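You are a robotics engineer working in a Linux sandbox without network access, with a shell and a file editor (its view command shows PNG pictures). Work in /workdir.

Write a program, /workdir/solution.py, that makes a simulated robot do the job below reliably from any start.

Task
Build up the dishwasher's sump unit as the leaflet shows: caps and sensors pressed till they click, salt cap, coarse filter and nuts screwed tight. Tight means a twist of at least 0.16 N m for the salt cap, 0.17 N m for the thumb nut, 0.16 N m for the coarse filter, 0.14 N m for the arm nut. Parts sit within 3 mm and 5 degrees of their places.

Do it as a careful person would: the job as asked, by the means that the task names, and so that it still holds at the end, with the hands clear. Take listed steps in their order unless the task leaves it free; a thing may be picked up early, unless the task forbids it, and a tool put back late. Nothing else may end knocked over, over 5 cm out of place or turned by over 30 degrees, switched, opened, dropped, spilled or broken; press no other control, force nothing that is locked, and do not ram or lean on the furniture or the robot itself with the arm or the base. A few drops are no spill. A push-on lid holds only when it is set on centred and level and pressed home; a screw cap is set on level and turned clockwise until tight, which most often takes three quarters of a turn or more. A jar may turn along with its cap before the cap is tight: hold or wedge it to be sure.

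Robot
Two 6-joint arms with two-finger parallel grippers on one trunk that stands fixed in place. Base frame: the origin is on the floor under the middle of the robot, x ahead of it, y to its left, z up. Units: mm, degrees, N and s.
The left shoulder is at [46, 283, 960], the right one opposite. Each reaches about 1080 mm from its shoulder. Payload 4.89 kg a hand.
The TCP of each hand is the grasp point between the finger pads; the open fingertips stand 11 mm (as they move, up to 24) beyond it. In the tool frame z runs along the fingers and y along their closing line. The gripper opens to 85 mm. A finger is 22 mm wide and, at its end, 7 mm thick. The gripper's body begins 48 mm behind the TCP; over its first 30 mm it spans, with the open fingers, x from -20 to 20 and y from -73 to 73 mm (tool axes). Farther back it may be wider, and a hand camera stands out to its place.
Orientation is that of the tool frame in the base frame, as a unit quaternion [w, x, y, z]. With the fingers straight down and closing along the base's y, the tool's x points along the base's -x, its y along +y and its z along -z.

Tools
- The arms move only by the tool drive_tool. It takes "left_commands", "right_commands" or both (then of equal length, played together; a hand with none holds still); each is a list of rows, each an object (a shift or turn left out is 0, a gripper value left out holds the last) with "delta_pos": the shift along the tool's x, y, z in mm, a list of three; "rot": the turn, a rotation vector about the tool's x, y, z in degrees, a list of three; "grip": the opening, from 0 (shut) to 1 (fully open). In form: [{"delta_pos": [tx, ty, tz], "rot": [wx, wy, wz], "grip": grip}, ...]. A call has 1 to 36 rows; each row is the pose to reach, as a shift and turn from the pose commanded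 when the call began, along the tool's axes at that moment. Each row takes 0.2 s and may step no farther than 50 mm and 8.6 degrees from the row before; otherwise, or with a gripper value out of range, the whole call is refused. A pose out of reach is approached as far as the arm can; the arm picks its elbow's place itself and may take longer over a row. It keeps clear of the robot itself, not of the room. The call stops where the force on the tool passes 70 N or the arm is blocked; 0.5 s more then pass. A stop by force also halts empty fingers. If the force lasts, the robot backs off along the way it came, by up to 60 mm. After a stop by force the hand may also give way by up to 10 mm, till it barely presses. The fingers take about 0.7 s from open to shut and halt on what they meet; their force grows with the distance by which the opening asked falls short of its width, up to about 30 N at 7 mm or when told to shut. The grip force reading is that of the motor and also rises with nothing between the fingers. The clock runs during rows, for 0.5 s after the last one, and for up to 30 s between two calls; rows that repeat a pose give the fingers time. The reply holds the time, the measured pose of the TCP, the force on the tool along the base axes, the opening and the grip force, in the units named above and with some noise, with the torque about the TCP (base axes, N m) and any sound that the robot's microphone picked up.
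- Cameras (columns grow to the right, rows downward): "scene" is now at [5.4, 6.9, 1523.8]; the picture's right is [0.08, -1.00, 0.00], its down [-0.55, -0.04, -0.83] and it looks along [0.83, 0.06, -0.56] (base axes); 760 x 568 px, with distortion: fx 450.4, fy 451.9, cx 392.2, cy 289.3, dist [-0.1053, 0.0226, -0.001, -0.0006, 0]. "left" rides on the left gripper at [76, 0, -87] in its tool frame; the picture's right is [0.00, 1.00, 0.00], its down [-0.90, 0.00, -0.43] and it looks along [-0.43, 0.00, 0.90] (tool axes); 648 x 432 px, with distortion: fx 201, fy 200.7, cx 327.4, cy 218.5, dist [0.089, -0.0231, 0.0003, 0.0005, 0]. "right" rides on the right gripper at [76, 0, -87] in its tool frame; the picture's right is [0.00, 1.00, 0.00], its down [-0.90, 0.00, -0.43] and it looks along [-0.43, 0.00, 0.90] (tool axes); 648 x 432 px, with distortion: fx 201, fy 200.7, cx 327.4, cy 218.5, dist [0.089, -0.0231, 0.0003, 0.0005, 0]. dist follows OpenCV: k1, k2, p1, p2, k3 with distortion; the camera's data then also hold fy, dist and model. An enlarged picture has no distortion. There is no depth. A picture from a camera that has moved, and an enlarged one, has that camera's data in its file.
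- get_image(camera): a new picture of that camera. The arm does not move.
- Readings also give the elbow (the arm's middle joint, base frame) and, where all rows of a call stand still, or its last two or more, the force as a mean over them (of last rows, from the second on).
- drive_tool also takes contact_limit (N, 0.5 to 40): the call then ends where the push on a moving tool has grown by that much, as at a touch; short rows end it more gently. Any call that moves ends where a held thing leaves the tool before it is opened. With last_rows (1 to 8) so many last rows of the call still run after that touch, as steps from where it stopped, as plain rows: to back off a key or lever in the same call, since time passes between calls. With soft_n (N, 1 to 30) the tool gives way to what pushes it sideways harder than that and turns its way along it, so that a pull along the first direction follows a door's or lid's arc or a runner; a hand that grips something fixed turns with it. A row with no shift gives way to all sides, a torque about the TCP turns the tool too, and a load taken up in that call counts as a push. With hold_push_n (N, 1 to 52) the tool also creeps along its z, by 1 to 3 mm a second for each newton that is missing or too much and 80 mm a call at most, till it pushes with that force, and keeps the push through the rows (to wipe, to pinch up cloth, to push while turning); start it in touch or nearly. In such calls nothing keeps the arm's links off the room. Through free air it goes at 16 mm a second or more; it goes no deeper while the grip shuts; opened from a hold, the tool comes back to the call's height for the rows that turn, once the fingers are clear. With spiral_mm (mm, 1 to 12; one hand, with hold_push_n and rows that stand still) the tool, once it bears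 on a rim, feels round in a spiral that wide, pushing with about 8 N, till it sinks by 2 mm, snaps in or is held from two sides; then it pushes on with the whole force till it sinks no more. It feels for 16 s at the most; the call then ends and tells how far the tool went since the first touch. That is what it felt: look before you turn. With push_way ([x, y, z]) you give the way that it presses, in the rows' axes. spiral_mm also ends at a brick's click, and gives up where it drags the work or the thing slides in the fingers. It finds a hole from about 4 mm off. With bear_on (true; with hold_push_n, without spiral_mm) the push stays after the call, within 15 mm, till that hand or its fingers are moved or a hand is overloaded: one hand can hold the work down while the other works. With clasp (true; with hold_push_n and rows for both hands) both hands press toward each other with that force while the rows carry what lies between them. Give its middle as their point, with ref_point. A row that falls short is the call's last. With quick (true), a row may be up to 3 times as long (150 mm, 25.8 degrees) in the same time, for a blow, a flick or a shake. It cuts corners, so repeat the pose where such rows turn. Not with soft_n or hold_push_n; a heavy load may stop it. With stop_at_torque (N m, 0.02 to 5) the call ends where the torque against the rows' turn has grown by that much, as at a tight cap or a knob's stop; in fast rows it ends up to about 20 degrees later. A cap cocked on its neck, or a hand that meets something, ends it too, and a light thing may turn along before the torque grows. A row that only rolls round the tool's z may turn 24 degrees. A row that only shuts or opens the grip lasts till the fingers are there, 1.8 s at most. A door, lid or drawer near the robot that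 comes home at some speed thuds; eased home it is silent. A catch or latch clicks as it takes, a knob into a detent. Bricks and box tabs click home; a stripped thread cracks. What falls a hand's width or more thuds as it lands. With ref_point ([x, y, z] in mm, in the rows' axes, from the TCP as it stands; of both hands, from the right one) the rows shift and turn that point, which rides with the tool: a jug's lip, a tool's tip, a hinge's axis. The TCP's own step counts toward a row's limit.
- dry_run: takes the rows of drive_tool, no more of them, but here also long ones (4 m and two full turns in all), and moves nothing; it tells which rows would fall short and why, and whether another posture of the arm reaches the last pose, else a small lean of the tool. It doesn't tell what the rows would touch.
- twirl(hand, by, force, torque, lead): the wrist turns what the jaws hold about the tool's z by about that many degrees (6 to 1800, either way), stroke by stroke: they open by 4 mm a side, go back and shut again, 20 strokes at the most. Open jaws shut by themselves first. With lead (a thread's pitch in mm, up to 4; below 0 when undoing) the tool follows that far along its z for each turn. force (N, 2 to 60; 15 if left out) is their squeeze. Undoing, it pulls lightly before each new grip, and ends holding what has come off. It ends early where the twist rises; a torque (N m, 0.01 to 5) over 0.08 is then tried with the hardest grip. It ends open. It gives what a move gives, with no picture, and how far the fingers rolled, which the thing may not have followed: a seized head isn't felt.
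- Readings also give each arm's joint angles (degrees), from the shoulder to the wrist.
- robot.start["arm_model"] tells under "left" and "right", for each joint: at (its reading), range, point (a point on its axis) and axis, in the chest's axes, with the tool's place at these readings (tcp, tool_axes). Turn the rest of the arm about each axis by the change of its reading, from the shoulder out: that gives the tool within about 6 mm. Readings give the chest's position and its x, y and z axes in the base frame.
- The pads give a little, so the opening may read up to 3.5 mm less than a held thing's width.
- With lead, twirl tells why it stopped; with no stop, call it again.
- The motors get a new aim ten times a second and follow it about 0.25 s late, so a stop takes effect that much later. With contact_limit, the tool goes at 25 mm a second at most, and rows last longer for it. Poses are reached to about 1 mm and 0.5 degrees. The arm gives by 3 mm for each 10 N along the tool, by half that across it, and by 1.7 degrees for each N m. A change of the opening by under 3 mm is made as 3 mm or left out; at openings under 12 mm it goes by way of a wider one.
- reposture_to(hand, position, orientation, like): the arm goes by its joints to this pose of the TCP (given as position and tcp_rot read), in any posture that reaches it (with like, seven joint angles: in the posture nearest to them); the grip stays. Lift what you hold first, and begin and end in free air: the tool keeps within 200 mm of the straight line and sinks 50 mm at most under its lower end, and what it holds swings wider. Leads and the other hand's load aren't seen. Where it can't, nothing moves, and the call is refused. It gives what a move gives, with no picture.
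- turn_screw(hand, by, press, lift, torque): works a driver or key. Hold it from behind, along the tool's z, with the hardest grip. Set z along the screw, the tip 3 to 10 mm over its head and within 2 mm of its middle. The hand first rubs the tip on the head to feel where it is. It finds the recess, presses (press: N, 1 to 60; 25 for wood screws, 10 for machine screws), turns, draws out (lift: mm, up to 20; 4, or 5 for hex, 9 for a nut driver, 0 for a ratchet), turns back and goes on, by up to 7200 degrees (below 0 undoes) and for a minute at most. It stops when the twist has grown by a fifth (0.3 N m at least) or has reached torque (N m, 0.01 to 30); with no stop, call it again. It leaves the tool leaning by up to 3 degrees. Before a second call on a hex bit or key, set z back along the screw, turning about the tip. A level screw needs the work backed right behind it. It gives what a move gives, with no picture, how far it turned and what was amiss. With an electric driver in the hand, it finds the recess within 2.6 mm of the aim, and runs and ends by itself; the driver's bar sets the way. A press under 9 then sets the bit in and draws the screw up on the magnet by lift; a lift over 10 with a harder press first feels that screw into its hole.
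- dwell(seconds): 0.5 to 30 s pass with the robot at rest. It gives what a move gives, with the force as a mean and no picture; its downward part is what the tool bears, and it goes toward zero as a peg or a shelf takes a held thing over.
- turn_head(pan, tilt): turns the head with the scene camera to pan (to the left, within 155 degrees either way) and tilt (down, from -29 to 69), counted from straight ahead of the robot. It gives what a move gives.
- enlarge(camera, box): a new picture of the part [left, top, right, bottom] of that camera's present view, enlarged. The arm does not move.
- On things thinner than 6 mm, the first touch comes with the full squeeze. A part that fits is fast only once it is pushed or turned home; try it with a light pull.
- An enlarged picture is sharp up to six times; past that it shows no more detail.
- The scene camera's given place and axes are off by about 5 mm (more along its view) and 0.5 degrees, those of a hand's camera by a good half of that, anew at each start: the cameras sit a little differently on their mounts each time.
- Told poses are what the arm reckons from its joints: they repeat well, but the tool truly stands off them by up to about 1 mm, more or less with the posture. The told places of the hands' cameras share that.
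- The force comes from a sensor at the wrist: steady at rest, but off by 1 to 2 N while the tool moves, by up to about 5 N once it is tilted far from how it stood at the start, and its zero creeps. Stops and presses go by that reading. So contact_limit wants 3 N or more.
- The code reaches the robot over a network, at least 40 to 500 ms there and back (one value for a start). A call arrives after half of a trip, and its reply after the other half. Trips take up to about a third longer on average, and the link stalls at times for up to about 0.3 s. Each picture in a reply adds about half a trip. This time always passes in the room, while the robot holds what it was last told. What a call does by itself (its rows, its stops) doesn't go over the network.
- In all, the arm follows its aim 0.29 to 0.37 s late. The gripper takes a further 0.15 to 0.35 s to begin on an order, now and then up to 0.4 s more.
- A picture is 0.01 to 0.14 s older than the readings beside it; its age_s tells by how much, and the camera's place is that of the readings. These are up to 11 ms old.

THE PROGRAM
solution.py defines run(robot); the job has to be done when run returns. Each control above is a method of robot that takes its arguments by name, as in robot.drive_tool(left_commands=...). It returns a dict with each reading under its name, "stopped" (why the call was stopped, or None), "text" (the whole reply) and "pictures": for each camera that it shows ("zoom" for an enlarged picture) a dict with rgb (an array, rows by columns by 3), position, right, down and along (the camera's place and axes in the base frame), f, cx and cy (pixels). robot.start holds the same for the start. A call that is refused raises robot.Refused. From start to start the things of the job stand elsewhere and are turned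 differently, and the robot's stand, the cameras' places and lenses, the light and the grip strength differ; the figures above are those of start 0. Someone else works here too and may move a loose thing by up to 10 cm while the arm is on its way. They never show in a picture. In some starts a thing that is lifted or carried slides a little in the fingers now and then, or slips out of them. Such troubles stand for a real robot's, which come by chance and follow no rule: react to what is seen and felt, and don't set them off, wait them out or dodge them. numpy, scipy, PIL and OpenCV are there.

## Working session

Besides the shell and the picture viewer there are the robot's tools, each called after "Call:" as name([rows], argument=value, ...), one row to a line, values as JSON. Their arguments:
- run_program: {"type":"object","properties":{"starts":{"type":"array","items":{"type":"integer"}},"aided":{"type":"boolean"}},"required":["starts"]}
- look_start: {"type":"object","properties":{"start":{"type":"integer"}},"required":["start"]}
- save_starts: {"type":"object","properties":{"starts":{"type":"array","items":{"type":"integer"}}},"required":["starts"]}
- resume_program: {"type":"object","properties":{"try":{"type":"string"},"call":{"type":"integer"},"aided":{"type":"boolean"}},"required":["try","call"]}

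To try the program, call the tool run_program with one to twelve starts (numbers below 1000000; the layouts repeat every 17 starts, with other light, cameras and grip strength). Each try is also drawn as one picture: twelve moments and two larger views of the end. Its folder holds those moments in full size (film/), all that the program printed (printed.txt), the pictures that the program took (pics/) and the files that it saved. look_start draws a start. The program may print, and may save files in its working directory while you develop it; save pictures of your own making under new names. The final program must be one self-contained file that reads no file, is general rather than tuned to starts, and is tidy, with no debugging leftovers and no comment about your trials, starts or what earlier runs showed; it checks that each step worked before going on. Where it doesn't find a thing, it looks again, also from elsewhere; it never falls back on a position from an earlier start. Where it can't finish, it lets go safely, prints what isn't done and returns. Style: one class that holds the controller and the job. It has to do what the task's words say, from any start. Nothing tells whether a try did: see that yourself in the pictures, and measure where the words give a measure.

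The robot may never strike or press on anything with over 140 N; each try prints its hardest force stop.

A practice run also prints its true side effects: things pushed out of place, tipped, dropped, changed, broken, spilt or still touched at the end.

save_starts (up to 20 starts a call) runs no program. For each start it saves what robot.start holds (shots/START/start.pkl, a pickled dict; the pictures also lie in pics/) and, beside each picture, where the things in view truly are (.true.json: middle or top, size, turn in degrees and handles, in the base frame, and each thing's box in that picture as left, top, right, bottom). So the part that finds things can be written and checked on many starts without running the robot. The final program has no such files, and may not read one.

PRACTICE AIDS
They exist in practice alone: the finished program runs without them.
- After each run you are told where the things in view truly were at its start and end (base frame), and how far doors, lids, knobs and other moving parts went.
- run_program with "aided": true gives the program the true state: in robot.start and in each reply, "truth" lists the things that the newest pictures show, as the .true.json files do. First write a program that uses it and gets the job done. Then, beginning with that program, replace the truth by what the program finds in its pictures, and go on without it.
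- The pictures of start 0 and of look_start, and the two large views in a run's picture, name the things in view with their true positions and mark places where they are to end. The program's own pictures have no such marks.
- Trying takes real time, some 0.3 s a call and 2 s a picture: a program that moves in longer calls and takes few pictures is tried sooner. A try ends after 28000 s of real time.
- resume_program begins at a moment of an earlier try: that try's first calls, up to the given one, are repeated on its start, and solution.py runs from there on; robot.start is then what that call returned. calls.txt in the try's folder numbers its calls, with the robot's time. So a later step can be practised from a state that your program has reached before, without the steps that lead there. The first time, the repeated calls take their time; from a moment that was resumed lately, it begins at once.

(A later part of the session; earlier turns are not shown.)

```bash
cd /workdir && cat src/20_arm.py src/30_see.py
```

```text
class SumpBuilder:
    """Drives the two arms, finds the parts with the hand cameras and fits them to the base."""

    def __init__(self, robot):
        self.robot = robot
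        self.state = robot.start
        self.lens = {hand: robot.start['pictures'][hand] for hand in SIDES}
        self.shoulder = {hand: np.add(robot.start['arm_model'][hand]['point'][0], robot.start['chest position'])
                         for hand in SIDES}
        self.mount = {hand: CAMERA for hand in SIDES}
        self.bias = {hand: np.zeros(3) for hand in SIDES}
        self.drift = {hand: np.zeros(3) for hand in SIDES}
        self.aimed = {hand: self.told(hand) for hand in SIDES}
        self.held = {hand: None for hand in SIDES}
        self.grey = {}
        self.sounds = ''
        self.base = None
        self.parts = []

    # ---- Readings and moves

    def call(self, control, **arguments):
        self.state = {**self.state, **getattr(self.robot, control)(**arguments)}
        self.sounds += self.state['text'].lower()
        return self.state

    def told(self, hand):
        w, x, y, z = self.state[hand + '_tcp_rot']
        return frame(self.state[hand + '_position'], Rotation.from_quat([x, y, z, w]).as_rotvec(degrees=True))

    def tool(self, hand):
        """The tool's pose in the frame in which the hand's camera sees things."""
        return frame(self.drift[hand] + self.bias[hand]) @ self.told(hand)

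    def width(self, hand):
        return self.state[hand + '_width']

    def linkage(self, hand, position, along):
        """The outward axis of the wrist, the arm's lateral axis and the forearm's end for a tool position and axis."""
        wrist = position - 242 * along - self.shoulder[hand]
        heading = np.arctan2(wrist[..., 1], wrist[..., 0]) + SIDES[hand] * np.arcsin(
            134 / np.maximum(np.hypot(wrist[..., 0], wrist[..., 1]), 135))
        lateral = np.stack([-np.sin(heading), np.cos(heading), 0 * heading], -1)
        outward = unit(np.cross(along, lateral))
        return outward, lateral, wrist - 100 * outward + SIDES[hand] * 134 * lateral

    def posture(self, hand, poses):
        """How far the arm is stretched at these poses, and the roll of its wrist."""
        outward, _, forearm = self.linkage(hand, poses[..., :3, 3], poses[..., :3, 2])
        roll = np.arctan2(-(outward * poses[..., :3, 1]).sum(-1), -(outward * poses[..., :3, 0]).sum(-1))
        return norm(forearm, axis=-1), np.degrees(roll)

    def reaches(self, hand, poses):
        stretch, roll = self.posture(hand, poses)
        outward, lateral, _ = self.linkage(hand, poses[..., :3, 3], poses[..., :3, 2])
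        return ((stretch < STRETCH) & (abs(roll) < ROLL) & (abs((lateral * poses[..., :3, 2]).sum(-1)) < 0.88)
                & (outward[..., 2] > -0.8))

    def within_reach(self, hand, pose):
        """The pose, drawn toward the shoulder as far as the arm needs."""
        while self.posture(hand, pose)[0] > STRETCH:
            pose = frame(3 * unit((self.shoulder[hand] - pose[:3, 3]) * (1, 1, 0))) @ pose
        return pose

    def leg(self, hand, start, end, step=45):
        """Poses a row apart on a straight line, along which the wrist rolls evenly and so stays in its range."""
        rolls = np.radians(self.posture(hand, np.array([start, end]))[1])
        count = max(1, int(np.ceil(norm(end[:3, 3] - start[:3, 3]) / step)))
        while True:
            share = np.linspace(0, 1, count + 1)[:, None]
            position = start[:3, 3] + share * (end[:3, 3] - start[:3, 3])
            along = unit(start[:3, 2] + share * (end[:3, 2] - start[:3, 2]))
            outward = self.linkage(hand, position, along)[0]
            roll = rolls[0] + share * (rolls[1] - rolls[0])
            across = np.cross(along, outward) * np.sin(roll) - outward * np.cos(roll)
            poses = frame(position)
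            poses[:, :3, :3] = np.stack([across, np.cross(along, across), along], -1)
            if norm(turn_of(inv(poses[:-1]) @ poses[1:]), axis=1).max() < 8.2:
                return list(poses[1:])
            count += 1

    def drive(self, hand, poses, openings=None, **options):
        """Plays the poses as rows and tells why the arm stopped short, if it did."""
        poses = frame(-self.drift[hand] - self.bias[hand]) @ np.array(poses)
        openings = np.broadcast_to(np.nan if openings is None else openings, len(poses))
        while len(poses):
            steps = inv(self.aimed[hand]) @ poses[:36]
            turns = turn_of(steps)
            count = np.argmax(np.append(norm(turns, axis=1) > 170, True))
            rows = [{'delta_pos': step[:3, 3].tolist(), 'rot': turn.tolist()} for step, turn in zip(steps, turns[:count])]
            for row, opening in zip(rows, openings):
                if not np.isnan(opening):
                    row['grip'] = float(np.clip(opening / OPEN, 0, 1))
            reply = self.call('drive_tool', **{hand + '_commands': rows}, **options)
            stopped, miss = reply['stopped'], inv(poses[count - 1]) @ self.told(hand)
            if not stopped and 'out of reach' in reply['text'] and max(norm(miss[:3, 3]), norm(turn_of(miss))) > 1.5:
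                stopped = 'out of reach'
            self.aimed[hand] = self.told(hand) if stopped else poses[count - 1]
            if stopped:
                return stopped
            poses, openings = poses[count:], openings[count:]
        return None

    def aim(self, hand):
        """The pose that the tool was last told to reach."""
        return frame(self.drift[hand] + self.bias[hand]) @ self.aimed[hand]

    def move(self, hand, goal, step=45, **options):
        return self.drive(hand, self.leg(hand, self.aim(hand), goal, step), **options)

    def shift(self, hand, vector, step=45, **options):
        count = max(1, int(np.ceil(norm(vector) / step)))
        return self.drive(hand, frame(np.outer(np.arange(1, count + 1) / count, vector)) @ self.aim(hand), **options)

    def set_fingers(self, hand, opening):
        return self.drive(hand, [self.aim(hand)], opening)

    # ---- Room for the hands

    @staticmethod
    def fingertip(width):
        """How far the fingertips stand beyond the TCP."""
        return np.sqrt(57.5 ** 2 - (width / 2 - 5.7) ** 2) - 33

    def hand_balls(self, width, opening):
        """The gripper as balls (x, y, z, radius), as wide as `opening` and as long as when shut on `width`."""
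        tip, half = self.fingertip(width), opening / 2
        finger = [(x, half + 3.75, tip - z, 3.75) for x in (-7.5, -2.5, 2.5, 7.5) for z in (3.75, 9, 15, 22, 30)]
        finger += [(x, half + 9.5, tip - z, 4) for x in (-6, 0, 6) for z in (10, 17, 24, 32)]
        finger += [(x, half + y, tip - z, 6) for x in (-13, 0, 13) for y, z in ((6, 45), (15, 46))]
        joint, crank = np.array([half + 25.3, tip - 51]), np.array([min(62, 53.5 + 0.35 * half), -64 - 0.53 * half])
        finger += [(x, *(joint + share * (crank - joint)), 5.2) for x in (-8.5, 0, 8.5) for share in np.linspace(0, 1, 6)]
        finger += [(x, (half + 20) / 2, tip / 2 - 60, 7) for x in (-13, 13)] + [(x, 14, -76, 8) for x in (-13, 13)]
        finger += [(0, 12, -61, 14), (0, 26, -80, 16), (0, 45, -80, 13)]
        finger += [(x, 4, z, 11) for x in (76, 88) for z in (-90, -102)] + [(-42, 8, z, 12) for z in (-89, -108)]
        finger += [(26 * np.cos(a), 26 * np.sin(a), -109, 13) for a in np.radians(np.arange(15, 180, 30))]
        body = [(0, 0, -z, 39) for z in (135, 160, 185)] + [(0, 0, -242, 62), (50, 0, -112, 13), (65, 0, -106, 13)]
        return np.array(finger + [(x, -y, z, r) for x, y, z, r in finger] + body)

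    @staticmethod
    def hull(shape, gap=7.0):
        """Points on the rims and corners of a shape."""
        points = []
        for radius, foot, top, _, x, y in shape.tubes:
            angles = np.linspace(0, 2 * np.pi, max(6, int(2 * np.pi * radius / gap)), endpoint=False)
            points += [(x + radius * np.cos(a), y + radius * np.sin(a), z) for a in angles
                       for z in np.linspace(foot, top, 2 + int((top - foot) / gap / 2)) if top > foot]
        for x0, x1, y0, y1, z0, z1 in shape.boxes:
            points += [(x, y, z) for x in np.linspace(x0, x1, 2 + int((x1 - x0) / gap / 2))
                       for y in np.linspace(y0, y1, 2 + int((y1 - y0) / gap / 2)) for z in (z0, z1)]
        return np.array(points)

    def columns(self, shape, pose):
        """A thing as columns (x, y, half length, half width, radius, top) in the base's frame."""
        pose = inv(self.base) @ pose
        if tilt_of(pose) > 5:
            return [(x, y, 0, 0, 2, z + 1) for x, y, z in placed(pose, self.hull(shape))]
        found = []
        for radius, foot, top, _, x, y in shape.tubes[shape.tubes[:, 2] > shape.tubes[:, 1]]:
            x, y, z = placed(pose, (x, y, top + shape.bevel))
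            found.append((x, y, 0, 0, radius, z))
        if len(shape.boxes) and shape is not BASE:
            corners = placed(pose, self.hull(SimpleNamespace(tubes=(), boxes=shape.boxes)))
            found += [(x, y, 0, 0, 3, z) for x, y, z in corners[1::2]]
        return found

    def obstacles(self, without=None):
        """Table, mat, base, the sensors' holders, the strip where the leaflet stands, and the parts."""
        found = [(0, 0, 2000, 2000, 0, TABLE), (-47, 5, 164, 405, 0, MAT), (0, 0, 98, 140, 0, 0),
                 (0, 0, 104, 150, 0, MAT + 6), (5, 185, 0, 0, 12, MAT + 17), (-45, 185, 0, 0, 9, MAT + 22),
                 (360, 0, 200, 480, 0, 60), (380, 0, 200, 480, 0, 190)] + self.columns(BASE, self.base)
        for part in self.parts:
            if part is not without and part.pose is not None:
                found += self.columns(part.kind.shape, part.pose)
        return np.array(found)

    def clearance(self, hand, poses, balls, obstacles, most=8.0):
        """The gap around the hand at each pose. Heights are known best, so a gap below counts 2.5 times."""
        outward, lateral, _ = self.linkage(hand, poses[:, :3, 3], poses[:, :3, 2])
        knuckle = poses[:, :3, 3] - 242 * poses[:, :3, 2] - 100 * outward
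        centres = np.concatenate([placed(poses, balls[:, :3]), knuckle[:, None],
                                  (knuckle + SIDES[hand] * 127 * lateral)[:, None]], 1)
        points = placed(inv(self.base), centres.reshape(-1, 3)).astype(np.float32)
        radii = np.tile(np.append(balls[:, 3], (62, 62)), len(poses)).astype(np.float32)
        order = np.argsort(points[:, 2] - radii)
        (x, y, z), radii = points[order].T.copy(), radii[order]
        lowest, gaps = z - radii, np.full(len(z), most, np.float32)
        for cx, cy, length, breadth, radius, top in obstacles.astype(np.float32):
            count = np.searchsorted(lowest, top + most)
            near = np.flatnonzero(abs(y[:count] - cy) < radii[:count] + (breadth + radius + most))
            aside = np.hypot(np.maximum(abs(x[near] - cx) - length, 0), np.maximum(abs(y[near] - cy) - breadth, 0))
            aside, above = np.maximum(aside - radius, 0), np.maximum(z[near] - top, 0)
            distance = np.hypot(aside, above) + 1e-6
            gaps[near] = np.minimum(gaps[near], (distance - radii[near]) * (1 + 1.5 * (above / distance) ** 4))
        gaps[order] = gaps.copy()
        return gaps.reshape(len(poses), -1).min(1)

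    def travel(self, hand, goal, opening=None):
        """Goes up, across and down to the goal, as low as leaves room for the hand and what it holds."""
        start, held = self.aim(hand), self.held[hand]
        balls = self.hand_balls(30, max(self.width(hand), opening or 0))
        if held:
            points = placed(inv(held.grasp), self.hull(held.part.kind.shape))
            balls = np.vstack([balls, np.column_stack([points, np.full(len(points), 2)])])
        obstacles = self.obstacles(held and held.part) if self.base is not None else None
        for height in min(start[2, 3], goal[2, 3]) + np.arange(0, 320, 20):
            rise, fall = (self.within_reach(hand, frame(UP * max(height - pose[2, 3], 0)) @ pose) for pose in (start, goal))
            across = [self.within_reach(hand, pose) for pose in self.leg(hand, rise, fall, 12)]
            if obstacles is None or self.clearance(hand, np.array([rise] + across), balls, obstacles, 30).min() > 20:
                break
        poses = []
        for first, second in ((start, rise), (rise, fall), (fall, goal)):
            if not np.allclose(first, second):
                poses += [self.within_reach(hand, pose) for pose in self.leg(hand, first, second, 40)] + [second]
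        if self.drive(hand, poses or [goal], opening):
            raise RuntimeError('the %s hand was stopped on its way' % hand)

    def park(self, hand):
        goal = frame((480, SIDES[hand] * 470, 1080)) @ DOWN
        if norm(self.tool(hand)[:3, 3] - goal[:3, 3]) > 30:
            self.travel(hand, goal)

    # ---- Pictures

    def picture(self, camera, box):
        picture = self.call('enlarge', camera=camera, box=list(map(float, box)))['pictures']['zoom']
        axes = Rotation.from_matrix(np.column_stack([picture['right'], picture['down'], picture['along']]))
        return SimpleNamespace(image=cv2.GaussianBlur(picture['rgb'].astype(np.float32), (0, 0), 0.8), source=camera,
                               camera=frame(picture['position'], axes.as_rotvec(degrees=True)), f=picture['f'],
                               centre=np.array([picture['cx'], picture['cy']]), fingers=[], maps={})

    def look(self, hand, point, radius):
        """An enlarged picture of what lies within `radius` of a point."""
        lens = self.lens[hand]
        x, y, depth = placed(inv(self.tool(hand) @ self.mount[hand]), point)
        square = min((x * x + y * y) / depth ** 2, 3)
        scale = lens['f'] / max(depth, 20) * (1 + lens['dist'][0] * square + lens['dist'][1] * square ** 2)
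        size = np.array(lens['rgb'].shape[1::-1], float)
        half = size * np.clip(radius * scale * np.sqrt(1 + square) / size[1], 1 / 12, 0.495)
        middle = np.clip((lens['cx'] + scale * x, lens['cy'] + scale * y), half + 0.1, size - half - 0.1)
        view = self.picture(hand, np.append(middle - half, middle + half))
        tool = view.camera @ inv(CAMERA)
        self.drift[hand] = tool[:3, 3] - self.told(hand)[:3, 3]
        view.tool = frame(self.bias[hand]) @ tool
        view.camera, view.fingers = view.tool @ self.mount[hand], [(self.gripper(self.width(hand)), view.tool)]
        return view

    def gripper(self, width):
        """The shape of the fingers, as far as they get in the camera's way."""
        tip, half = self.fingertip(width), width / 2
        finger = ((12.5, half - 0.5, half + 9, tip - 38, tip + 1.5), (15, half + 6, half + 22, tip - 50, tip - 8),
                  (21, half - 2, 75, -80, tip - 36), (21, 0, 45, -80, -46))
        return solid(boxes=[(-x, x, *sorted((side * y0, side * y1)), z0, z1)
                            for x, y0, y1, z0, z1 in finger for side in (1, -1)])

    def face(self, hand, point, distance, aside):
        """Brings the hand's camera to about `distance` from a point, moved `aside` by that share of the distance."""
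        poses = np.array([frame(point, (0, -lean, 0)) @ frame((76 - 0.15 * far, aside * distance, far - 87)) @ DOWN
                          for far in distance + np.arange(0, 200, 40) for lean in range(0, 60, 10)])
        gaps = self.clearance(hand, poses, self.hand_balls(30, OPEN), self.obstacles(), 30)
        usable = np.flatnonzero(self.reaches(hand, poses) & (gaps > 22))
        self.travel(hand, poses[usable[0]] if len(usable) else self.within_reach(hand, poses[-4]), OPEN)

    @staticmethod
    def project(view, points):
        local = (points - view.camera[:3, 3]) @ view.camera[:3, :3]
        depth = np.maximum(local[..., 2], 1)
        return local[..., :2] / depth[..., None] * view.f + view.centre, depth

    @staticmethod
    def hidden(shape, pose, points, eye, skin=0.12):
        """Which points the shape hides from the eye; a `skin` below zero swells the shape."""
        points, eye = placed(inv(pose), points), placed(inv(pose), eye)
        rays = eye - points + 1e-9
        covered = np.zeros(len(points), bool)
        if len(shape.tubes):
            radius, foot, top, bore, x, y = shape.tubes.T
            px, py, pz, (dx, dy, dz) = points[:, :1] - x, points[:, 1:2] - y, points[:, 2:], rays.T[..., None]
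            length = dx * dx + dy * dy + 1e-9
            nearest = -(px * dx + py * dy) / length
            miss = (px * px + py * py) / length - nearest ** 2
            outer = np.sqrt(np.maximum((radius - skin) ** 2 / length - miss, 0))
            inner = np.sqrt(np.maximum((bore + skin) ** 2 / length - miss, 0)) * (bore > 0)
            first, second = (foot + skin - pz) / dz, (top - skin - pz) / dz
            enter = np.maximum(np.maximum(np.minimum(first, second), nearest - outer), 0)
            leave = np.minimum(np.maximum(first, second), nearest + outer)
            covered |= ((top > foot) & (leave > enter) & ((enter < nearest - inner) | (leave > nearest + inner))).any(1)
        if len(shape.boxes):
            first = (shape.boxes[:, 0::2] + skin - points[:, None]) / rays[:, None]
            second = (shape.boxes[:, 1::2] - skin - points[:, None]) / rays[:, None]
            enter, leave = np.minimum(first, second).max(2), np.maximum(first, second).min(2)
            covered |= (np.minimum(leave, 1) > np.maximum(enter, 0)).any(1)
        return covered

    def in_view(self, view, points, others=()):
        """Which points lie in the picture, hidden neither by the fingers nor by other things."""
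        pixels, depth = self.project(view, points)
        seen = (depth > 10) & (pixels > 4).all(1) & (pixels < np.array(view.image.shape[1::-1]) - 5).all(1)
        for things, skin in ((view.fingers, 0), (others, -1)):
            for shape, pose in things:
                seen[seen] = ~self.hidden(shape, pose, points[seen], view.camera[:3, 3], skin)
        return seen

    def edges(self, view, shape, pose, others=(), gap=1.5, most=50):
        """Points and tangents along the edges of the shape that the picture shows."""
        eye = placed(inv(pose), view.camera[:3, 3])
        points, tangents, lines = [], [], list(shape.lines)
        for radius, foot, top, bore, x, y in shape.tubes:
            rims = [(radius, top)] + [(radius, foot)] * bool(top > foot)
            rims += [(bore, top + shape.bevel if eye[2] > foot else foot)] * bool(bore)
            for size, z in rims:
                angles = np.linspace(0, 2 * np.pi, int(np.clip(2 * np.pi * size / gap, 8, 2 * most)), endpoint=False)
                cos, sin = np.cos(angles), np.sin(angles)
                facing = (eye[0] - x) * cos + (eye[1] - y) * sin - size
                inset = shape.bevel * (not points) * ((facing > 0) | (facing < z - eye[2]))
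                points.append(np.column_stack([x + (size - inset) * cos, y + (size - inset) * sin, z + inset]))
                tangents.append(np.column_stack([-sin, cos, 0 * cos]))
            distance = np.hypot(eye[0] - x, eye[1] - y)
            if distance > radius:
                for angle in np.arctan2(eye[1] - y, eye[0] - x) + np.arccos(radius / distance) * np.array([1, -1]):
                    lines.append(np.array([(x + radius * np.cos(angle), y + radius * np.sin(angle), z) for z in (foot, top)]))
        for box in shape.boxes if not len(shape.lines) else ():
            corners = np.array([(x, y, z) for x in box[:2] for y in box[2:4] for z in box[4:]])
            lines += [corners[[i, i + bit]] for bit in (1, 2, 4) for i in range(8) if not i & bit]
        for start, end in lines:
            count = int(min(norm(end - start) / gap, most))
            points.append(start + np.outer((np.arange(count) + 0.5) / max(count, 1), end - start))
            tangents.append(np.tile(unit(end - start), (count, 1)))
        points, tangents = placed(pose, np.vstack(points)), np.vstack(tangents) @ pose[:3, :3].T
        seen = ~self.hidden(shape, pose, points, view.camera[:3, 3])
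        seen[seen] = self.in_view(view, points[seen], others)
        cells = self.project(view, points[seen])[0] * norm(eye) / view.f // (0.8 * gap)
        seen = np.flatnonzero(seen)[np.unique(cells @ (1, 4096), return_index=True)[1]]
        return points[seen], tangents[seen]

    def match(self, view, points, tangents, reach):
        """For each edge point: how far off the picture's edge lies, how clear it is, and the way in which that counts."""
        pixels, depth = self.project(view, points)
        along = unit(self.project(view, points + 0.01 * tangents)[0] - pixels)
        across, scale = along[:, ::-1] * (1, -1), view.f / depth
        step, ticks = np.maximum(reach * scale / 12, 0.4)[:, None], np.arange(-13, 14)
        apart, strips = np.maximum(step, 1.5), []
        for side in (-1, 0, 1):
            where = (pixels + side * along * apart)[:, None] + across[:, None] * (step * ticks)[..., None]
            strips.append(cv2.remap(view.image, where.astype(np.float32), None, cv2.INTER_LINEAR, borderMode=cv2.BORDER_REPLICATE))
        profile = sum(strips) / 3
        slope = norm(profile[:, 2:] - profile[:, :-2], axis=2)
        askew = norm(strips[2] - strips[0], axis=2)[:, 1:-1] * step / apart / (slope + 1e-6)
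        slope /= np.minimum(2 * step, 3) * (np.sqrt(profile.mean((1, 2)))[:, None] + 3)
        straight = 1 / (1 + (askew[:, 1:-1] / 0.4) ** 4)
        merit = (slope[:, 1:-1] >= slope[:, 2:]) & (slope[:, 1:-1] > slope[:, :-2])
        merit = merit * straight * np.sqrt(slope[:, 1:-1]) * np.exp(-0.5 * (ticks[2:-2] / 7.2) ** 2)
        index, best = np.arange(len(points)), merit.argmax(1)
        before, peak, after = (slope[index, best + k] for k in range(3))
        found = merit[index, best] > 0
        offsets = ticks[2:-2][best] + found * 0.5 * (before - after) / np.minimum(before - 2 * peak + after, -1e-6)
        ways = np.column_stack([across, -(across * (pixels - view.centre)).sum(1) / view.f]) @ view.camera[:3, :3].T
        return offsets * step[:, 0] / scale, found * straight[index, best] * peak ** 2 / (peak ** 2 + 0.04), ways

    def fit(self, views, shape, pose, slack, others=(), reaches=(3, 3, 2, 1.5, 1, 1), about=None):
        """Lays the shape's edges on those in the pictures; gives its pose and the share of the edges that were found.

        `slack` tells how far the pose may be off, along and about the axes of the frame `about`.
        Of several pictures, each may lie a little off from the others."""
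        about = frame(placed(pose, (0, 0, shape.tubes[:, 2].max() / 2))) if about is None else about
        slack = np.concatenate([slack[:3], np.radians(slack[3:]), np.full(3 * len(views), 0.3 * (len(views) > 1))])
        first, change, stiffness, score = pose, np.zeros(len(slack)), 1 / (slack + 1e-6) ** 2, 0.0
        for reach in reaches:
            normal, pull, hits = np.diag(stiffness), -stiffness * change, []
            for number, view in enumerate(views):
                own = slice(6 + 3 * number, 9 + 3 * number)
                points, tangents = self.edges(view, shape, frame(change[own]) @ pose, others)
                if len(points):
                    offsets, weights, ways = self.match(view, points, tangents, reach)
                    hits += list(weights * np.exp(-(offsets / 0.6) ** 2))
                    weights = weights / (1 + (4 * offsets / reach) ** 2) / (0.6 * reach) ** 2
                    rows = np.zeros((len(points), len(slack)))
                    rows[:, :6] = np.hstack([ways @ about[:3, :3], np.cross(points - about[:3, 3], ways) @ about[:3, :3]])
                    rows[:, own] = ways
                    normal, pull = normal + rows.T @ (rows * weights[:, None]), pull + rows.T @ (offsets * weights)
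            change += np.linalg.solve(normal, pull)
            pose = about @ frame(change[:3], np.degrees(change[3:6])) @ inv(about) @ first
            score = sum(hits) / (len(hits) + 5)
        return pose, score

    def calibrate(self, hand):
        """Finds how the hand's camera sits on its mount, by fitting the base in pictures from several sides."""
        views = []
        for lean, bearing, back, height in ((0, 0, 90, 150), (0, 65, 70, 110), (25, 0, 20, 110), (0, -65, 70, 110)):
            spot = self.base[:3, 3] + (-back, SIDES[hand] * 20, height)
            pose = frame(spot, (0, 0, bearing - SIDES[hand] * 15)) @ frame(turn=(0, -lean, 0)) @ DOWN
            self.travel(hand, self.within_reach(hand, pose))
            views += [self.look(hand, placed(self.base, point), 75) for point in ((0, 75, 0), (10, -65, 0))]
        base, change = self.base, np.zeros(12)
        stiffness = 1 / np.array([10, 10, 3, 0.003, 0.003, 0.05, 3, 3, 3, 0.007, 0.007, 0.007]) ** 2
        for reach in (8, 6, 6, 5, 4, 3, 3, 2, 2, 1.5, 1.5, 1, 1, 1):
            normal, pull = np.diag(stiffness), -stiffness * change
            for view in views:
                view.camera = view.tool @ self.mount[hand]
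                points, tangents = self.edges(view, BASE, base)
                if len(points):
                    offsets, weights, ways = self.match(view, points, tangents, reach)
                    weights = weights / (1 + (4 * offsets / reach) ** 2) / (0.6 * reach) ** 2
                    axes = view.camera[:3, :3]
                    rows = np.hstack([ways, np.cross(points - base[:3, 3], ways),
                                      -ways @ axes, -np.cross(points - view.camera[:3, 3], ways) @ axes])
                    normal, pull = normal + rows.T @ (rows * weights[:, None]), pull + rows.T @ (offsets * weights)
            change += np.linalg.solve(normal, pull)
            base = frame(self.base[:3, 3] + change[:3], np.degrees(change[3:6])) @ frame(turn=turn_of(self.base))
            self.mount[hand] = CAMERA @ frame(change[6:9], np.degrees(change[9:]))
        return base, self.fit(views, BASE, base, np.zeros(6), reaches=(1,))[1]
```

```bash
cd /workdir && cat src/35_find.py src/40_plan.py src/50_do.py
```

```text
    # ---- Finding things

    @staticmethod
    def maps(view, cell, point):
        """The picture at about `cell` mm a pixel near a point: its scale, its edges by direction, all edges, its colours."""
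        factor = int(np.clip(round(cell * view.f / norm(point - view.camera[:3, 3])), 1, 8))
        if factor not in view.maps:
            image = cv2.resize(view.image, None, fx=1 / factor, fy=1 / factor, interpolation=cv2.INTER_AREA)
            dx, dy = (cv2.Sobel(image, cv2.CV_32F, k, 1 - k, scale=1 / 8) for k in (1, 0))
            energy = (dx * dx + dy * dy).sum(2) / (np.sqrt(image.mean(2)) + 3) ** 2
            strength = energy / (energy + 0.15) * (energy > 0.5 * cv2.dilate(energy, np.ones((3, 3))))
            angle = np.arctan2(2 * (dx * dy).sum(2), (dx * dx - dy * dy).sum(2))
            layers = [cv2.dilate(strength * np.maximum(np.cos(angle - k * np.pi / 6), 0) ** 3, np.ones((3, 3))) for k in range(12)]
            layers = [cv2.GaussianBlur(layer, (0, 0), 0.7) - 0.5 * cv2.blur(layer, (21, 21)) for layer in layers]
            view.maps[factor] = factor, np.array(layers), strength, tint(image)
        return view.maps[factor]

    @staticmethod
    def sample(layers, pixels, factor, index=0):
        columns, rows = np.moveaxis(((pixels + 0.5) / factor).astype(int), -1, 0)
        return layers[index, np.clip(rows, 0, layers.shape[1] - 1), np.clip(columns, 0, layers.shape[2] - 1)]

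    def directions(self, view, points, tangents):
        """The layers of a picture's maps in which edges with these tangents show."""
        along = self.project(view, points + 0.01 * tangents)[0] - self.project(view, points)[0]
        return np.round(np.arctan2(along[:, 0], -along[:, 1]) * 12 / np.pi).astype(int) % 12

    def likeness(self, view, kind, tints):
        """How well colours in a picture agree with that of a kind of part."""
        spread = 0.08 + 0.25 * norm(kind.colour[:2])
        misfit = (((tints - self.grey[view.source] - kind.colour) / (spread, spread, 0.6)) ** 2).sum(-1)
        return np.maximum(np.exp(-misfit / 2), (tints[..., 2] > GLARE) & (kind.colour[2] > 0))

    def colour_share(self, views, kind, pose, shifts=np.zeros((1, 3)), others=()):
        """How much of the part's body has the part's colour in the pictures, for each shift of the pose."""
        points, found = placed(pose, kind.body), [np.zeros((2, len(shifts)))]
        for view in views:
            factor, _, _, tints = self.maps(view, 0.8, pose[:3, 3])
            pixels = self.project(view, points[self.in_view(view, points, others)][:, None] + shifts)[0]
            found.append(self.likeness(view, kind, self.sample(tints[None], pixels, factor)))
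        return np.vstack(found).mean(0)

    def scan(self, views, shape, pose, shifts, cell=0.8):
        """How well the shape's edges meet those in the pictures, for each shift of the pose."""
        found = [np.zeros((8, len(shifts)))]
        for view in views:
            factor, layers, _, _ = self.maps(view, cell, pose[:3, 3])
            points, tangents = self.edges(view, shape, pose, gap=5 * cell)
            pixels, index = self.project(view, points)[0], self.directions(view, points, tangents)
            moved = self.project(view, pose[:3, 3] + shifts)[0] - self.project(view, pose[:3, 3])[0]
            found.append(self.sample(layers, pixels[:, None] + moved, factor, index[:, None]))
        return np.vstack(found).mean(0)

    def on_mat(self, view, points):
        """Which points show the mat's colour."""
        tints = tint(self.sample(view.image[None], self.project(view, points)[0], 1))
        return norm((tints - self.grey[view.source])[:, :2] - MAT_COLOUR, axis=1) < 0.12

    def find_mat(self, views):
        """The outline of the mat, from the rows and columns of spots that show its colour."""
        grid = lattice(330, 600, 3)
        spots, blue = placed(self.bench, grid + UP * MAT), np.zeros(len(grid), bool)
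        for view in views:
            seen = self.in_view(view, spots)
            blue[seen] |= self.on_mat(view, spots[seen])
        extent = []
        for axis in (0, 1):
            places, counts = np.unique(grid[blue, axis], return_counts=True)
            extent += list(places[counts > 0.3 * counts.max()][[0, -1]])
        return solid(boxes=[(*extent, TABLE, MAT)])

    def ground(self, points):
        """The height of the plate or else of the mat under the points."""
        local = placed(inv(self.base), points)
        return self.base[2, 3] + MAT * ((abs(local[..., 0]) > 98) | (abs(local[..., 1]) > 140))

    def seeds(self, views, part, spots, count, upright):
        """The spots at which the pictures best show the part's colour within its rim, or within any edges."""
        radius, foot, top = part.kind.shape.tubes[0, :3]
        heights = [top] if upright else [(foot + top) / 2, min(radius, 12)]
        points = np.vstack([np.column_stack([spots[:, :2], self.ground(spots) + height]) for height in heights])
        points = points[~self.taken(points, part)]
        angles = np.radians(np.arange(0, 360, 18))
        rim = radius * np.column_stack([np.cos(angles), np.sin(angles), 0 * angles])
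        total, times = np.zeros(len(points)), np.full(len(points), 0.5)
        for view in views:
            seen = np.flatnonzero(self.in_view(view, points, self.around(part)))
            if len(seen):
                middle = points[seen].mean(0)
                factor, layers, strength, tints = self.maps(view, 1.3, middle)
                size = radius * view.f / factor / norm(middle - view.camera[:3, 3])
                pixels = self.project(view, points[seen])[0]
                colour = cv2.GaussianBlur(self.likeness(view, part.kind, tints), (0, 0), 0.55 * size)
                colour = self.sample(colour[None], pixels, factor)
                times[seen] += 1
                seen, pixels, colour = seen[colour > 0.1], pixels[colour > 0.1], colour[colour > 0.1]
                if upright:
                    index = self.directions(view, middle + rim, np.cross(UP, rim))
                    edges = self.sample(layers, self.project(view, points[seen, None] + rim)[0], factor, index).mean(1)
                    total[seen] += edges * np.minimum(colour, 0.4)
                else:
                    edges = cv2.GaussianBlur(self.unexplained(view, strength, factor, part), (0, 0), 0.8 * size)
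                    total[seen] += colour * self.sample(edges[None], pixels, factor)
        signs = total / times
        seeds, least = [], 0.4 * signs.max(initial=0)
        while len(seeds) < count and signs.max(initial=0) > least:
            seeds.append(points[signs.argmax()])
            signs[norm(points[:, :2] - seeds[-1][:2], axis=1) < radius + 8] = 0
        return seeds

    def unexplained(self, view, strength, factor, part):
        """A picture's edges without those of the other parts, the base and the mat."""
        known = np.zeros(strength.shape, np.uint8)
        for shape, pose in self.around(part)[:-1] + view.fingers:
            pixels, depth = self.project(view, placed(pose, self.hull(shape)))
            if depth.min() > 10 and len(shape.tubes):
                cv2.fillConvexPoly(known, cv2.convexHull((pixels / factor).astype(np.int32)), 1)
        for shape, pose in ((BASE, self.base), (self.mat, self.bench)):
            for pixel in self.project(view, self.edges(view, shape, pose, gap=1, most=900)[0])[0] / factor:
                cv2.circle(known, pixel.astype(int).tolist(), 2, 1, -1)
        return strength * (1 - cv2.dilate(known, np.ones((5, 5))))

    def taken(self, points, part):
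        """Which points lie within the outline of some other part, at about its height."""
        within = np.zeros(len(points), bool)
        for shape, pose in self.around(part)[:-1]:
            x, y, z = placed(inv(pose), points).T
            for radius, foot, top, _, cx, cy in shape.tubes:
                within |= (np.hypot(x - cx, y - cy) < radius + 3) & (z > foot - 12) & (z < top + 12)
            for x0, x1, y0, y1, z0, z1 in shape.boxes:
                within |= (x > x0 - 6) & (x < x1 + 6) & (y > y0 - 6) & (y < y1 + 6) & (z > z0 - 12) & (z < z1 + 25)
        return within

    def settle(self, views, part, pose, upright, spin=True):
        """Fits a part from a rough pose, upright on the ground or lying freely, and judges the result."""
        kind, others = part.kind, self.around(part, pose)
        if spin and not kind.round:
            spins = pose @ frame(turn=np.outer(np.arange(0, 180, min(10, 250 / kind.length)), UP))
            pose = max(spins, key=lambda spun: self.scan(views, kind.shape, spun, lattice(1.5, 1.5, 1.5)).max())
        slack = (4, 4, 0, 0, 0) if upright else (4, 4, 4, 12, 12)
        about = frame(placed(pose, kind.body.mean(0)), turn_of(pose))
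        pose, share = self.fit(views, kind.shape, pose, slack + (0 if kind.round else 10,), others, about=about)
        trust = min(1, self.colour_share(views, kind, pose, others=others)[0] / 0.4)
        trust *= min(1, sum(self.in_view(view, placed(pose, kind.body), others).mean() for view in views) / 1.8) ** 0.5
        bare = []
        for view in views:
            limbs = placed(pose, kind.limbs)
            bare += list(self.on_mat(view, limbs[self.in_view(view, limbs, others)]))
        if bare and norm(kind.colour[:2] - MAT_COLOUR) > 0.2:
            trust *= 1 - 0.4 * np.mean(bare)
        middle, tilt = placed(pose, kind.body.mean(0)), tilt_of(pose)
        border = min(abs(self.mat.boxes[0, :4] - placed(inv(self.bench), middle)[[0, 0, 1, 1]]))
        gap = placed(pose, self.hull(kind.shape))[:, 2].min() - self.ground(middle)
        if (border > kind.shape.tubes[0, 0] + 8 and (6 < tilt < 68 or 108 < tilt < 172)) or not -12 < gap < 4:
            trust *= 0.75
        count = sum(len(self.edges(view, kind.shape, pose, others)[0]) for view in views)
        return SimpleNamespace(name=part.name, pose=pose, score=share * trust, weight=(share * trust - 0.25) * count ** 0.5)

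    def guess(self, views, part, seed, upright):
        """The likeliest way in which the part rests at a seed."""
        kind, middle, hull, found = part.kind, part.kind.body.mean(0), self.hull(part.kind.core), []
        shifts = lattice(4, 4, 2) if upright else np.vstack([lattice(12, 12, 2) - UP * drop for drop in (0, 4, 8)])
        views = [view for view in views if self.in_view(view, seed[None])[0]]
        for tilt in TILTS[:1] if upright else TILTS:
            for heading in np.linspace(0, 2 * np.pi, max(1, round(24 * np.sin(np.radians(tilt)))), endpoint=False):
                pose = frame(turn=(tilt * np.cos(heading), tilt * np.sin(heading), 0))
                pose[:2, 3] = (seed - placed(pose, middle))[:2]
                pose[2, 3] = self.ground(seed) - (placed(pose, hull)[:, 2].min() if tilt else 0)
                scores = self.scan(views, kind.core, pose, shifts) * np.sqrt(self.colour_share(views, kind, pose, shifts))
                found.append((scores.max(), frame(shifts[scores.argmax()]) @ pose))
        found.sort(key=lambda entry: -entry[0])
        found = sorted((self.settle(views, part, pose, upright) for _, pose in found[:8]), key=lambda match: -match.weight)
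        if upright or found[0].score < 0.2:
            return found[0]
        return max((self.polish(views, part, match) for match in found[:3]), key=lambda match: match.weight)

    def polish(self, views, part, match):
        """Tips a fitted pose a little to each side and fits again, for as long as that gets better."""
        for _ in range(3):
            about, before = match.pose @ frame(part.kind.body.mean(0)), match.score
            tries = [self.settle(views, part, about @ frame(turn=turn) @ inv(about) @ match.pose, False, not any(turn))
                     for turn in ((0, 0, 0), (6, 0, 0), (-6, 0, 0), (0, 6, 0), (0, -6, 0))]
            match = max(tries + [match], key=lambda match: match.weight)
            if match.score < before + 0.02:
                break
        return match

    def search(self, views, parts, spots):
        """Finds the parts at the spots that the pictures show: first those that stand upright, then the others."""
        for upright, least in ((True, 0.5), (False, 0.3)):
            found = []
            for part in {part.name: part for part in parts if part.pose is None}.values():
                seeds = self.seeds(views, part, spots, 3 if upright else 1, True)
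                if not upright:
                    seeds += [seed for seed in self.seeds(views, part, spots, 3, False)
                              if not any(norm(seed[:2] - first[:2]) < 8 for first in seeds)]
                found += [self.guess(views, part, seed, upright) for seed in seeds]
            for match in sorted(found, key=lambda match: -match.score):
                part = next((part for part in parts if part.name == match.name and part.pose is None), None)
                if part and match.score > least and not self.taken(placed(match.pose, part.kind.body.mean(0)[None]), part)[0]:
                    part.pose, part.score = match.pose, match.score

    # ---- Grasps

    def grasps(self, grip, leans):
        """All ways to take a grip, as tool poses in the part's frame, indexed by lean, depth and bearing."""
        depths = grip.depth * np.array([1, 0.65, 0.3])
        return (frame(grip.point, np.outer(BEARINGS, UP)) @ frame(turn=np.outer(leans, (0, -1, 0)))[:, None, None]
                @ DOWN @ frame(np.outer(depths - self.fingertip(grip.width), UP))[:, None])

    def room(self, hand, poses, width, play, obstacles, rise):
        """The gap around the open hand at each pose; far below zero where it can't come down from `rise` above."""
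        flat = poses.reshape(-1, 4, 4)
        usable = self.reaches(hand, flat) & self.reaches(hand, frame(UP * rise) @ flat) & (flat[:, 2, 2] < -0.3)
        gaps = np.full(len(flat), -99.0)
        if usable.any():
            gaps[usable] = self.clearance(hand, flat[usable], self.hand_balls(width, width + play), obstacles)
        return gaps.reshape(poses.shape[:-2])

    def plan(self, part, grip, goal, keyed, rise, leans=np.arange(-70, 71, 10)):
        """The best hand and grasp for bringing a part to the goal, which may be turned about its axis unless `keyed`."""
        grasps, obstacles, best = self.grasps(grip, leans), self.obstacles(part), None
        takes, puts = part.pose @ grasps, goal @ grasps
        for hand, play in ((hand, play) for hand in SIDES for play in (10, 5)):
            merits = []
            for poses, height in ((takes, 50), (puts, rise)):
                gaps = self.room(hand, poses, grip.width, play, obstacles, height)
                stretch, roll = self.posture(hand, poses)
                merits.append(np.where(gaps > 2.5, np.minimum(gaps, 6) + 0.6 * (play - 10), -99) - abs(roll) / 400
                              - np.maximum(stretch - 770, 0) / 50 - (180 - tilt_of(poses)) / 40)
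            if grip.key is not None:
                merits[0][..., BEARINGS % 180 != grip.key] = -99
            count = len(BEARINGS)
            turns = [0, count // 2] if keyed else range(count)
            total = np.stack([merits[0] + np.roll(merits[1], -turn, 2) for turn in turns], -1)
            total -= (np.where(leans > 0, leans / 25, -leans / 100)[:, None] + np.array([0, 1, 2.5]))[..., None, None]
            lean, depth, bearing, turn = np.unravel_index(total.argmax(), total.shape)
            if total.max() > (best.merit if best else -50):
                grasp = grasps[lean, depth, bearing]
                best = SimpleNamespace(hand=hand, part=part, grip=grip, grasp=grasp, merit=total.max(), lean=leans[lean],
                                       opening=grip.width + play,
                                       goal=puts[lean, depth, (bearing + turns[turn]) % count] @ inv(grasp))
        return best

    def plan_strokes(self, part, seat, leans=np.arange(-40, 41, 5)):
        """The hand, grasp and range of bearings that give the longest strokes for screwing a part down to its seat."""
        grip, best = part.kind.grips[0], None
        grasps, obstacles = self.grasps(grip, leans), self.obstacles(part)
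        poses = frame(seat[:3, 3]) @ grasps
        for hand in SIDES:
            free = self.room(hand, poses, grip.width, 8, obstacles, 30) > 2.5
            rolls = self.posture(hand, poses)[1]
            for lean, depth, start in zip(*np.nonzero(free)):
                steps = (start - np.arange(len(BEARINGS))) % len(BEARINGS)
                going = free[lean, depth, steps[1:]] & (abs(np.diff(rolls[lean, depth, steps])) < 90)
                stroke = 10 * np.argmin(np.append(going, False))
                merit = min(stroke, 200) - abs(leans[lean]) - 25 * depth - abs(rolls[lean, depth, start] + stroke / 2) / 20
                if stroke >= 30 and merit > (best.merit if best else -999):
                    best = SimpleNamespace(hand=hand, grasp=grasps[lean, depth, 0], start=BEARINGS[start], stroke=stroke,
                                           merit=merit, lean=leans[lean])
        return best

    # ---- Taking and setting down

    def look_at(self, hand, kind, pose, margin=12):
        points = placed(pose, self.hull(kind.shape))
        middle = (points.min(0) + points.max(0)) / 2
        return self.look(hand, middle, min(norm(points - middle, axis=1).max(), 75) + margin)

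    def around(self, part, pose=None):
        """The shapes and poses of whatever may hide a part that stands at this pose, or anywhere."""
        others = [(other.kind.shape, other.pose) for other in self.parts if other is not part and other.pose is not None
                  and (pose is None or norm(other.pose[:3, 3] - pose[:3, 3]) < 100 + other.kind.length)]
        return others + [(BASE, self.base)]

    def take(self, plan):
        hand, part, kind = plan.hand, plan.part, plan.part.kind
        self.travel(hand, frame(UP * 50) @ part.pose @ plan.grasp, plan.opening)
        view = self.look_at(hand, kind, part.pose)
        spin = 5 if part.name in KEYED or plan.grip.key is not None else 0
        part.pose, score = self.fit([view], kind.shape, part.pose, (3, 3, 0.05, 0, 0, spin), self.around(part, part.pose))
        goal = part.pose @ plan.grasp
        self.move(hand, frame(UP * 14) @ goal, contact_limit=8)
        self.move(hand, goal, step=4, contact_limit=6)
        self.set_fingers(hand, 0)
        plan.grasp = inv(part.pose) @ self.tool(hand)
        plan.grasp = plan.grasp @ frame((0, placed(inv(plan.grasp), plan.grip.point)[1], 0))
        self.held[hand] = plan
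        self.in_hand(plan)
        if self.shift(hand, UP * 45, step=15):
            raise RuntimeError('lost')

    def in_hand(self, plan):
        """Looks how the part lies in the fingers."""
        kind = plan.part.kind
        view = self.look_at(plan.hand, kind, self.tool(plan.hand) @ inv(plan.grasp), 5)
        pose = view.tool @ inv(plan.grasp)
        about = frame(placed(pose, plan.grip.point), turn_of(pose))
        about = about @ frame(turn=UP * yaw_of(inv(about) @ view.tool @ DOWN))
        spin = 2 if plan.part.name in KEYED else 0
        self.fit([view], kind.shape, pose, (2, 0.5, 2, 0.5, 5, spin), about=about)
        pose, score = self.fit([view], kind.shape, pose, (2, 0.5, 0.1, 0.2, 0.3, spin), about=about)
        plan.grasp = inv(pose) @ view.tool
        return view

    def hover(self, plan, rise):
        """Holds the part over its place and finds that place in a picture taken from there."""
        hand, part = plan.hand, plan.part
        self.travel(hand, frame(UP * rise) @ plan.goal @ plan.grasp)
        self.in_hand(plan)
        view = self.look(hand, plan.goal[:3, 3], 80)
        others = self.around(part, plan.goal)[:-1] + [(part.kind.shape, view.tool @ inv(plan.grasp))]
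        about = frame(plan.goal[:3, 3])
        base, score = self.fit([view], BASE, self.base, (3, 3, 0.5, 0.1, 0.1, 1), others, about=about, reaches=(8, 6, 4, 3, 2, 1.5, 1, 1))
        change = frame(base[:3, 3], UP * yaw_of(base)) @ inv(self.base)
        plan.goal, self.base = base @ inv(self.base) @ plan.goal, change @ self.base
        for other in self.parts:
            if other.done:
                other.pose = change @ other.pose

    def foot(self, plan):
        """Where the held part stands, seen from its goal."""
        return (self.tool(plan.hand) @ inv(plan.grasp))[:3, 3] - plan.goal[:3, 3]
```

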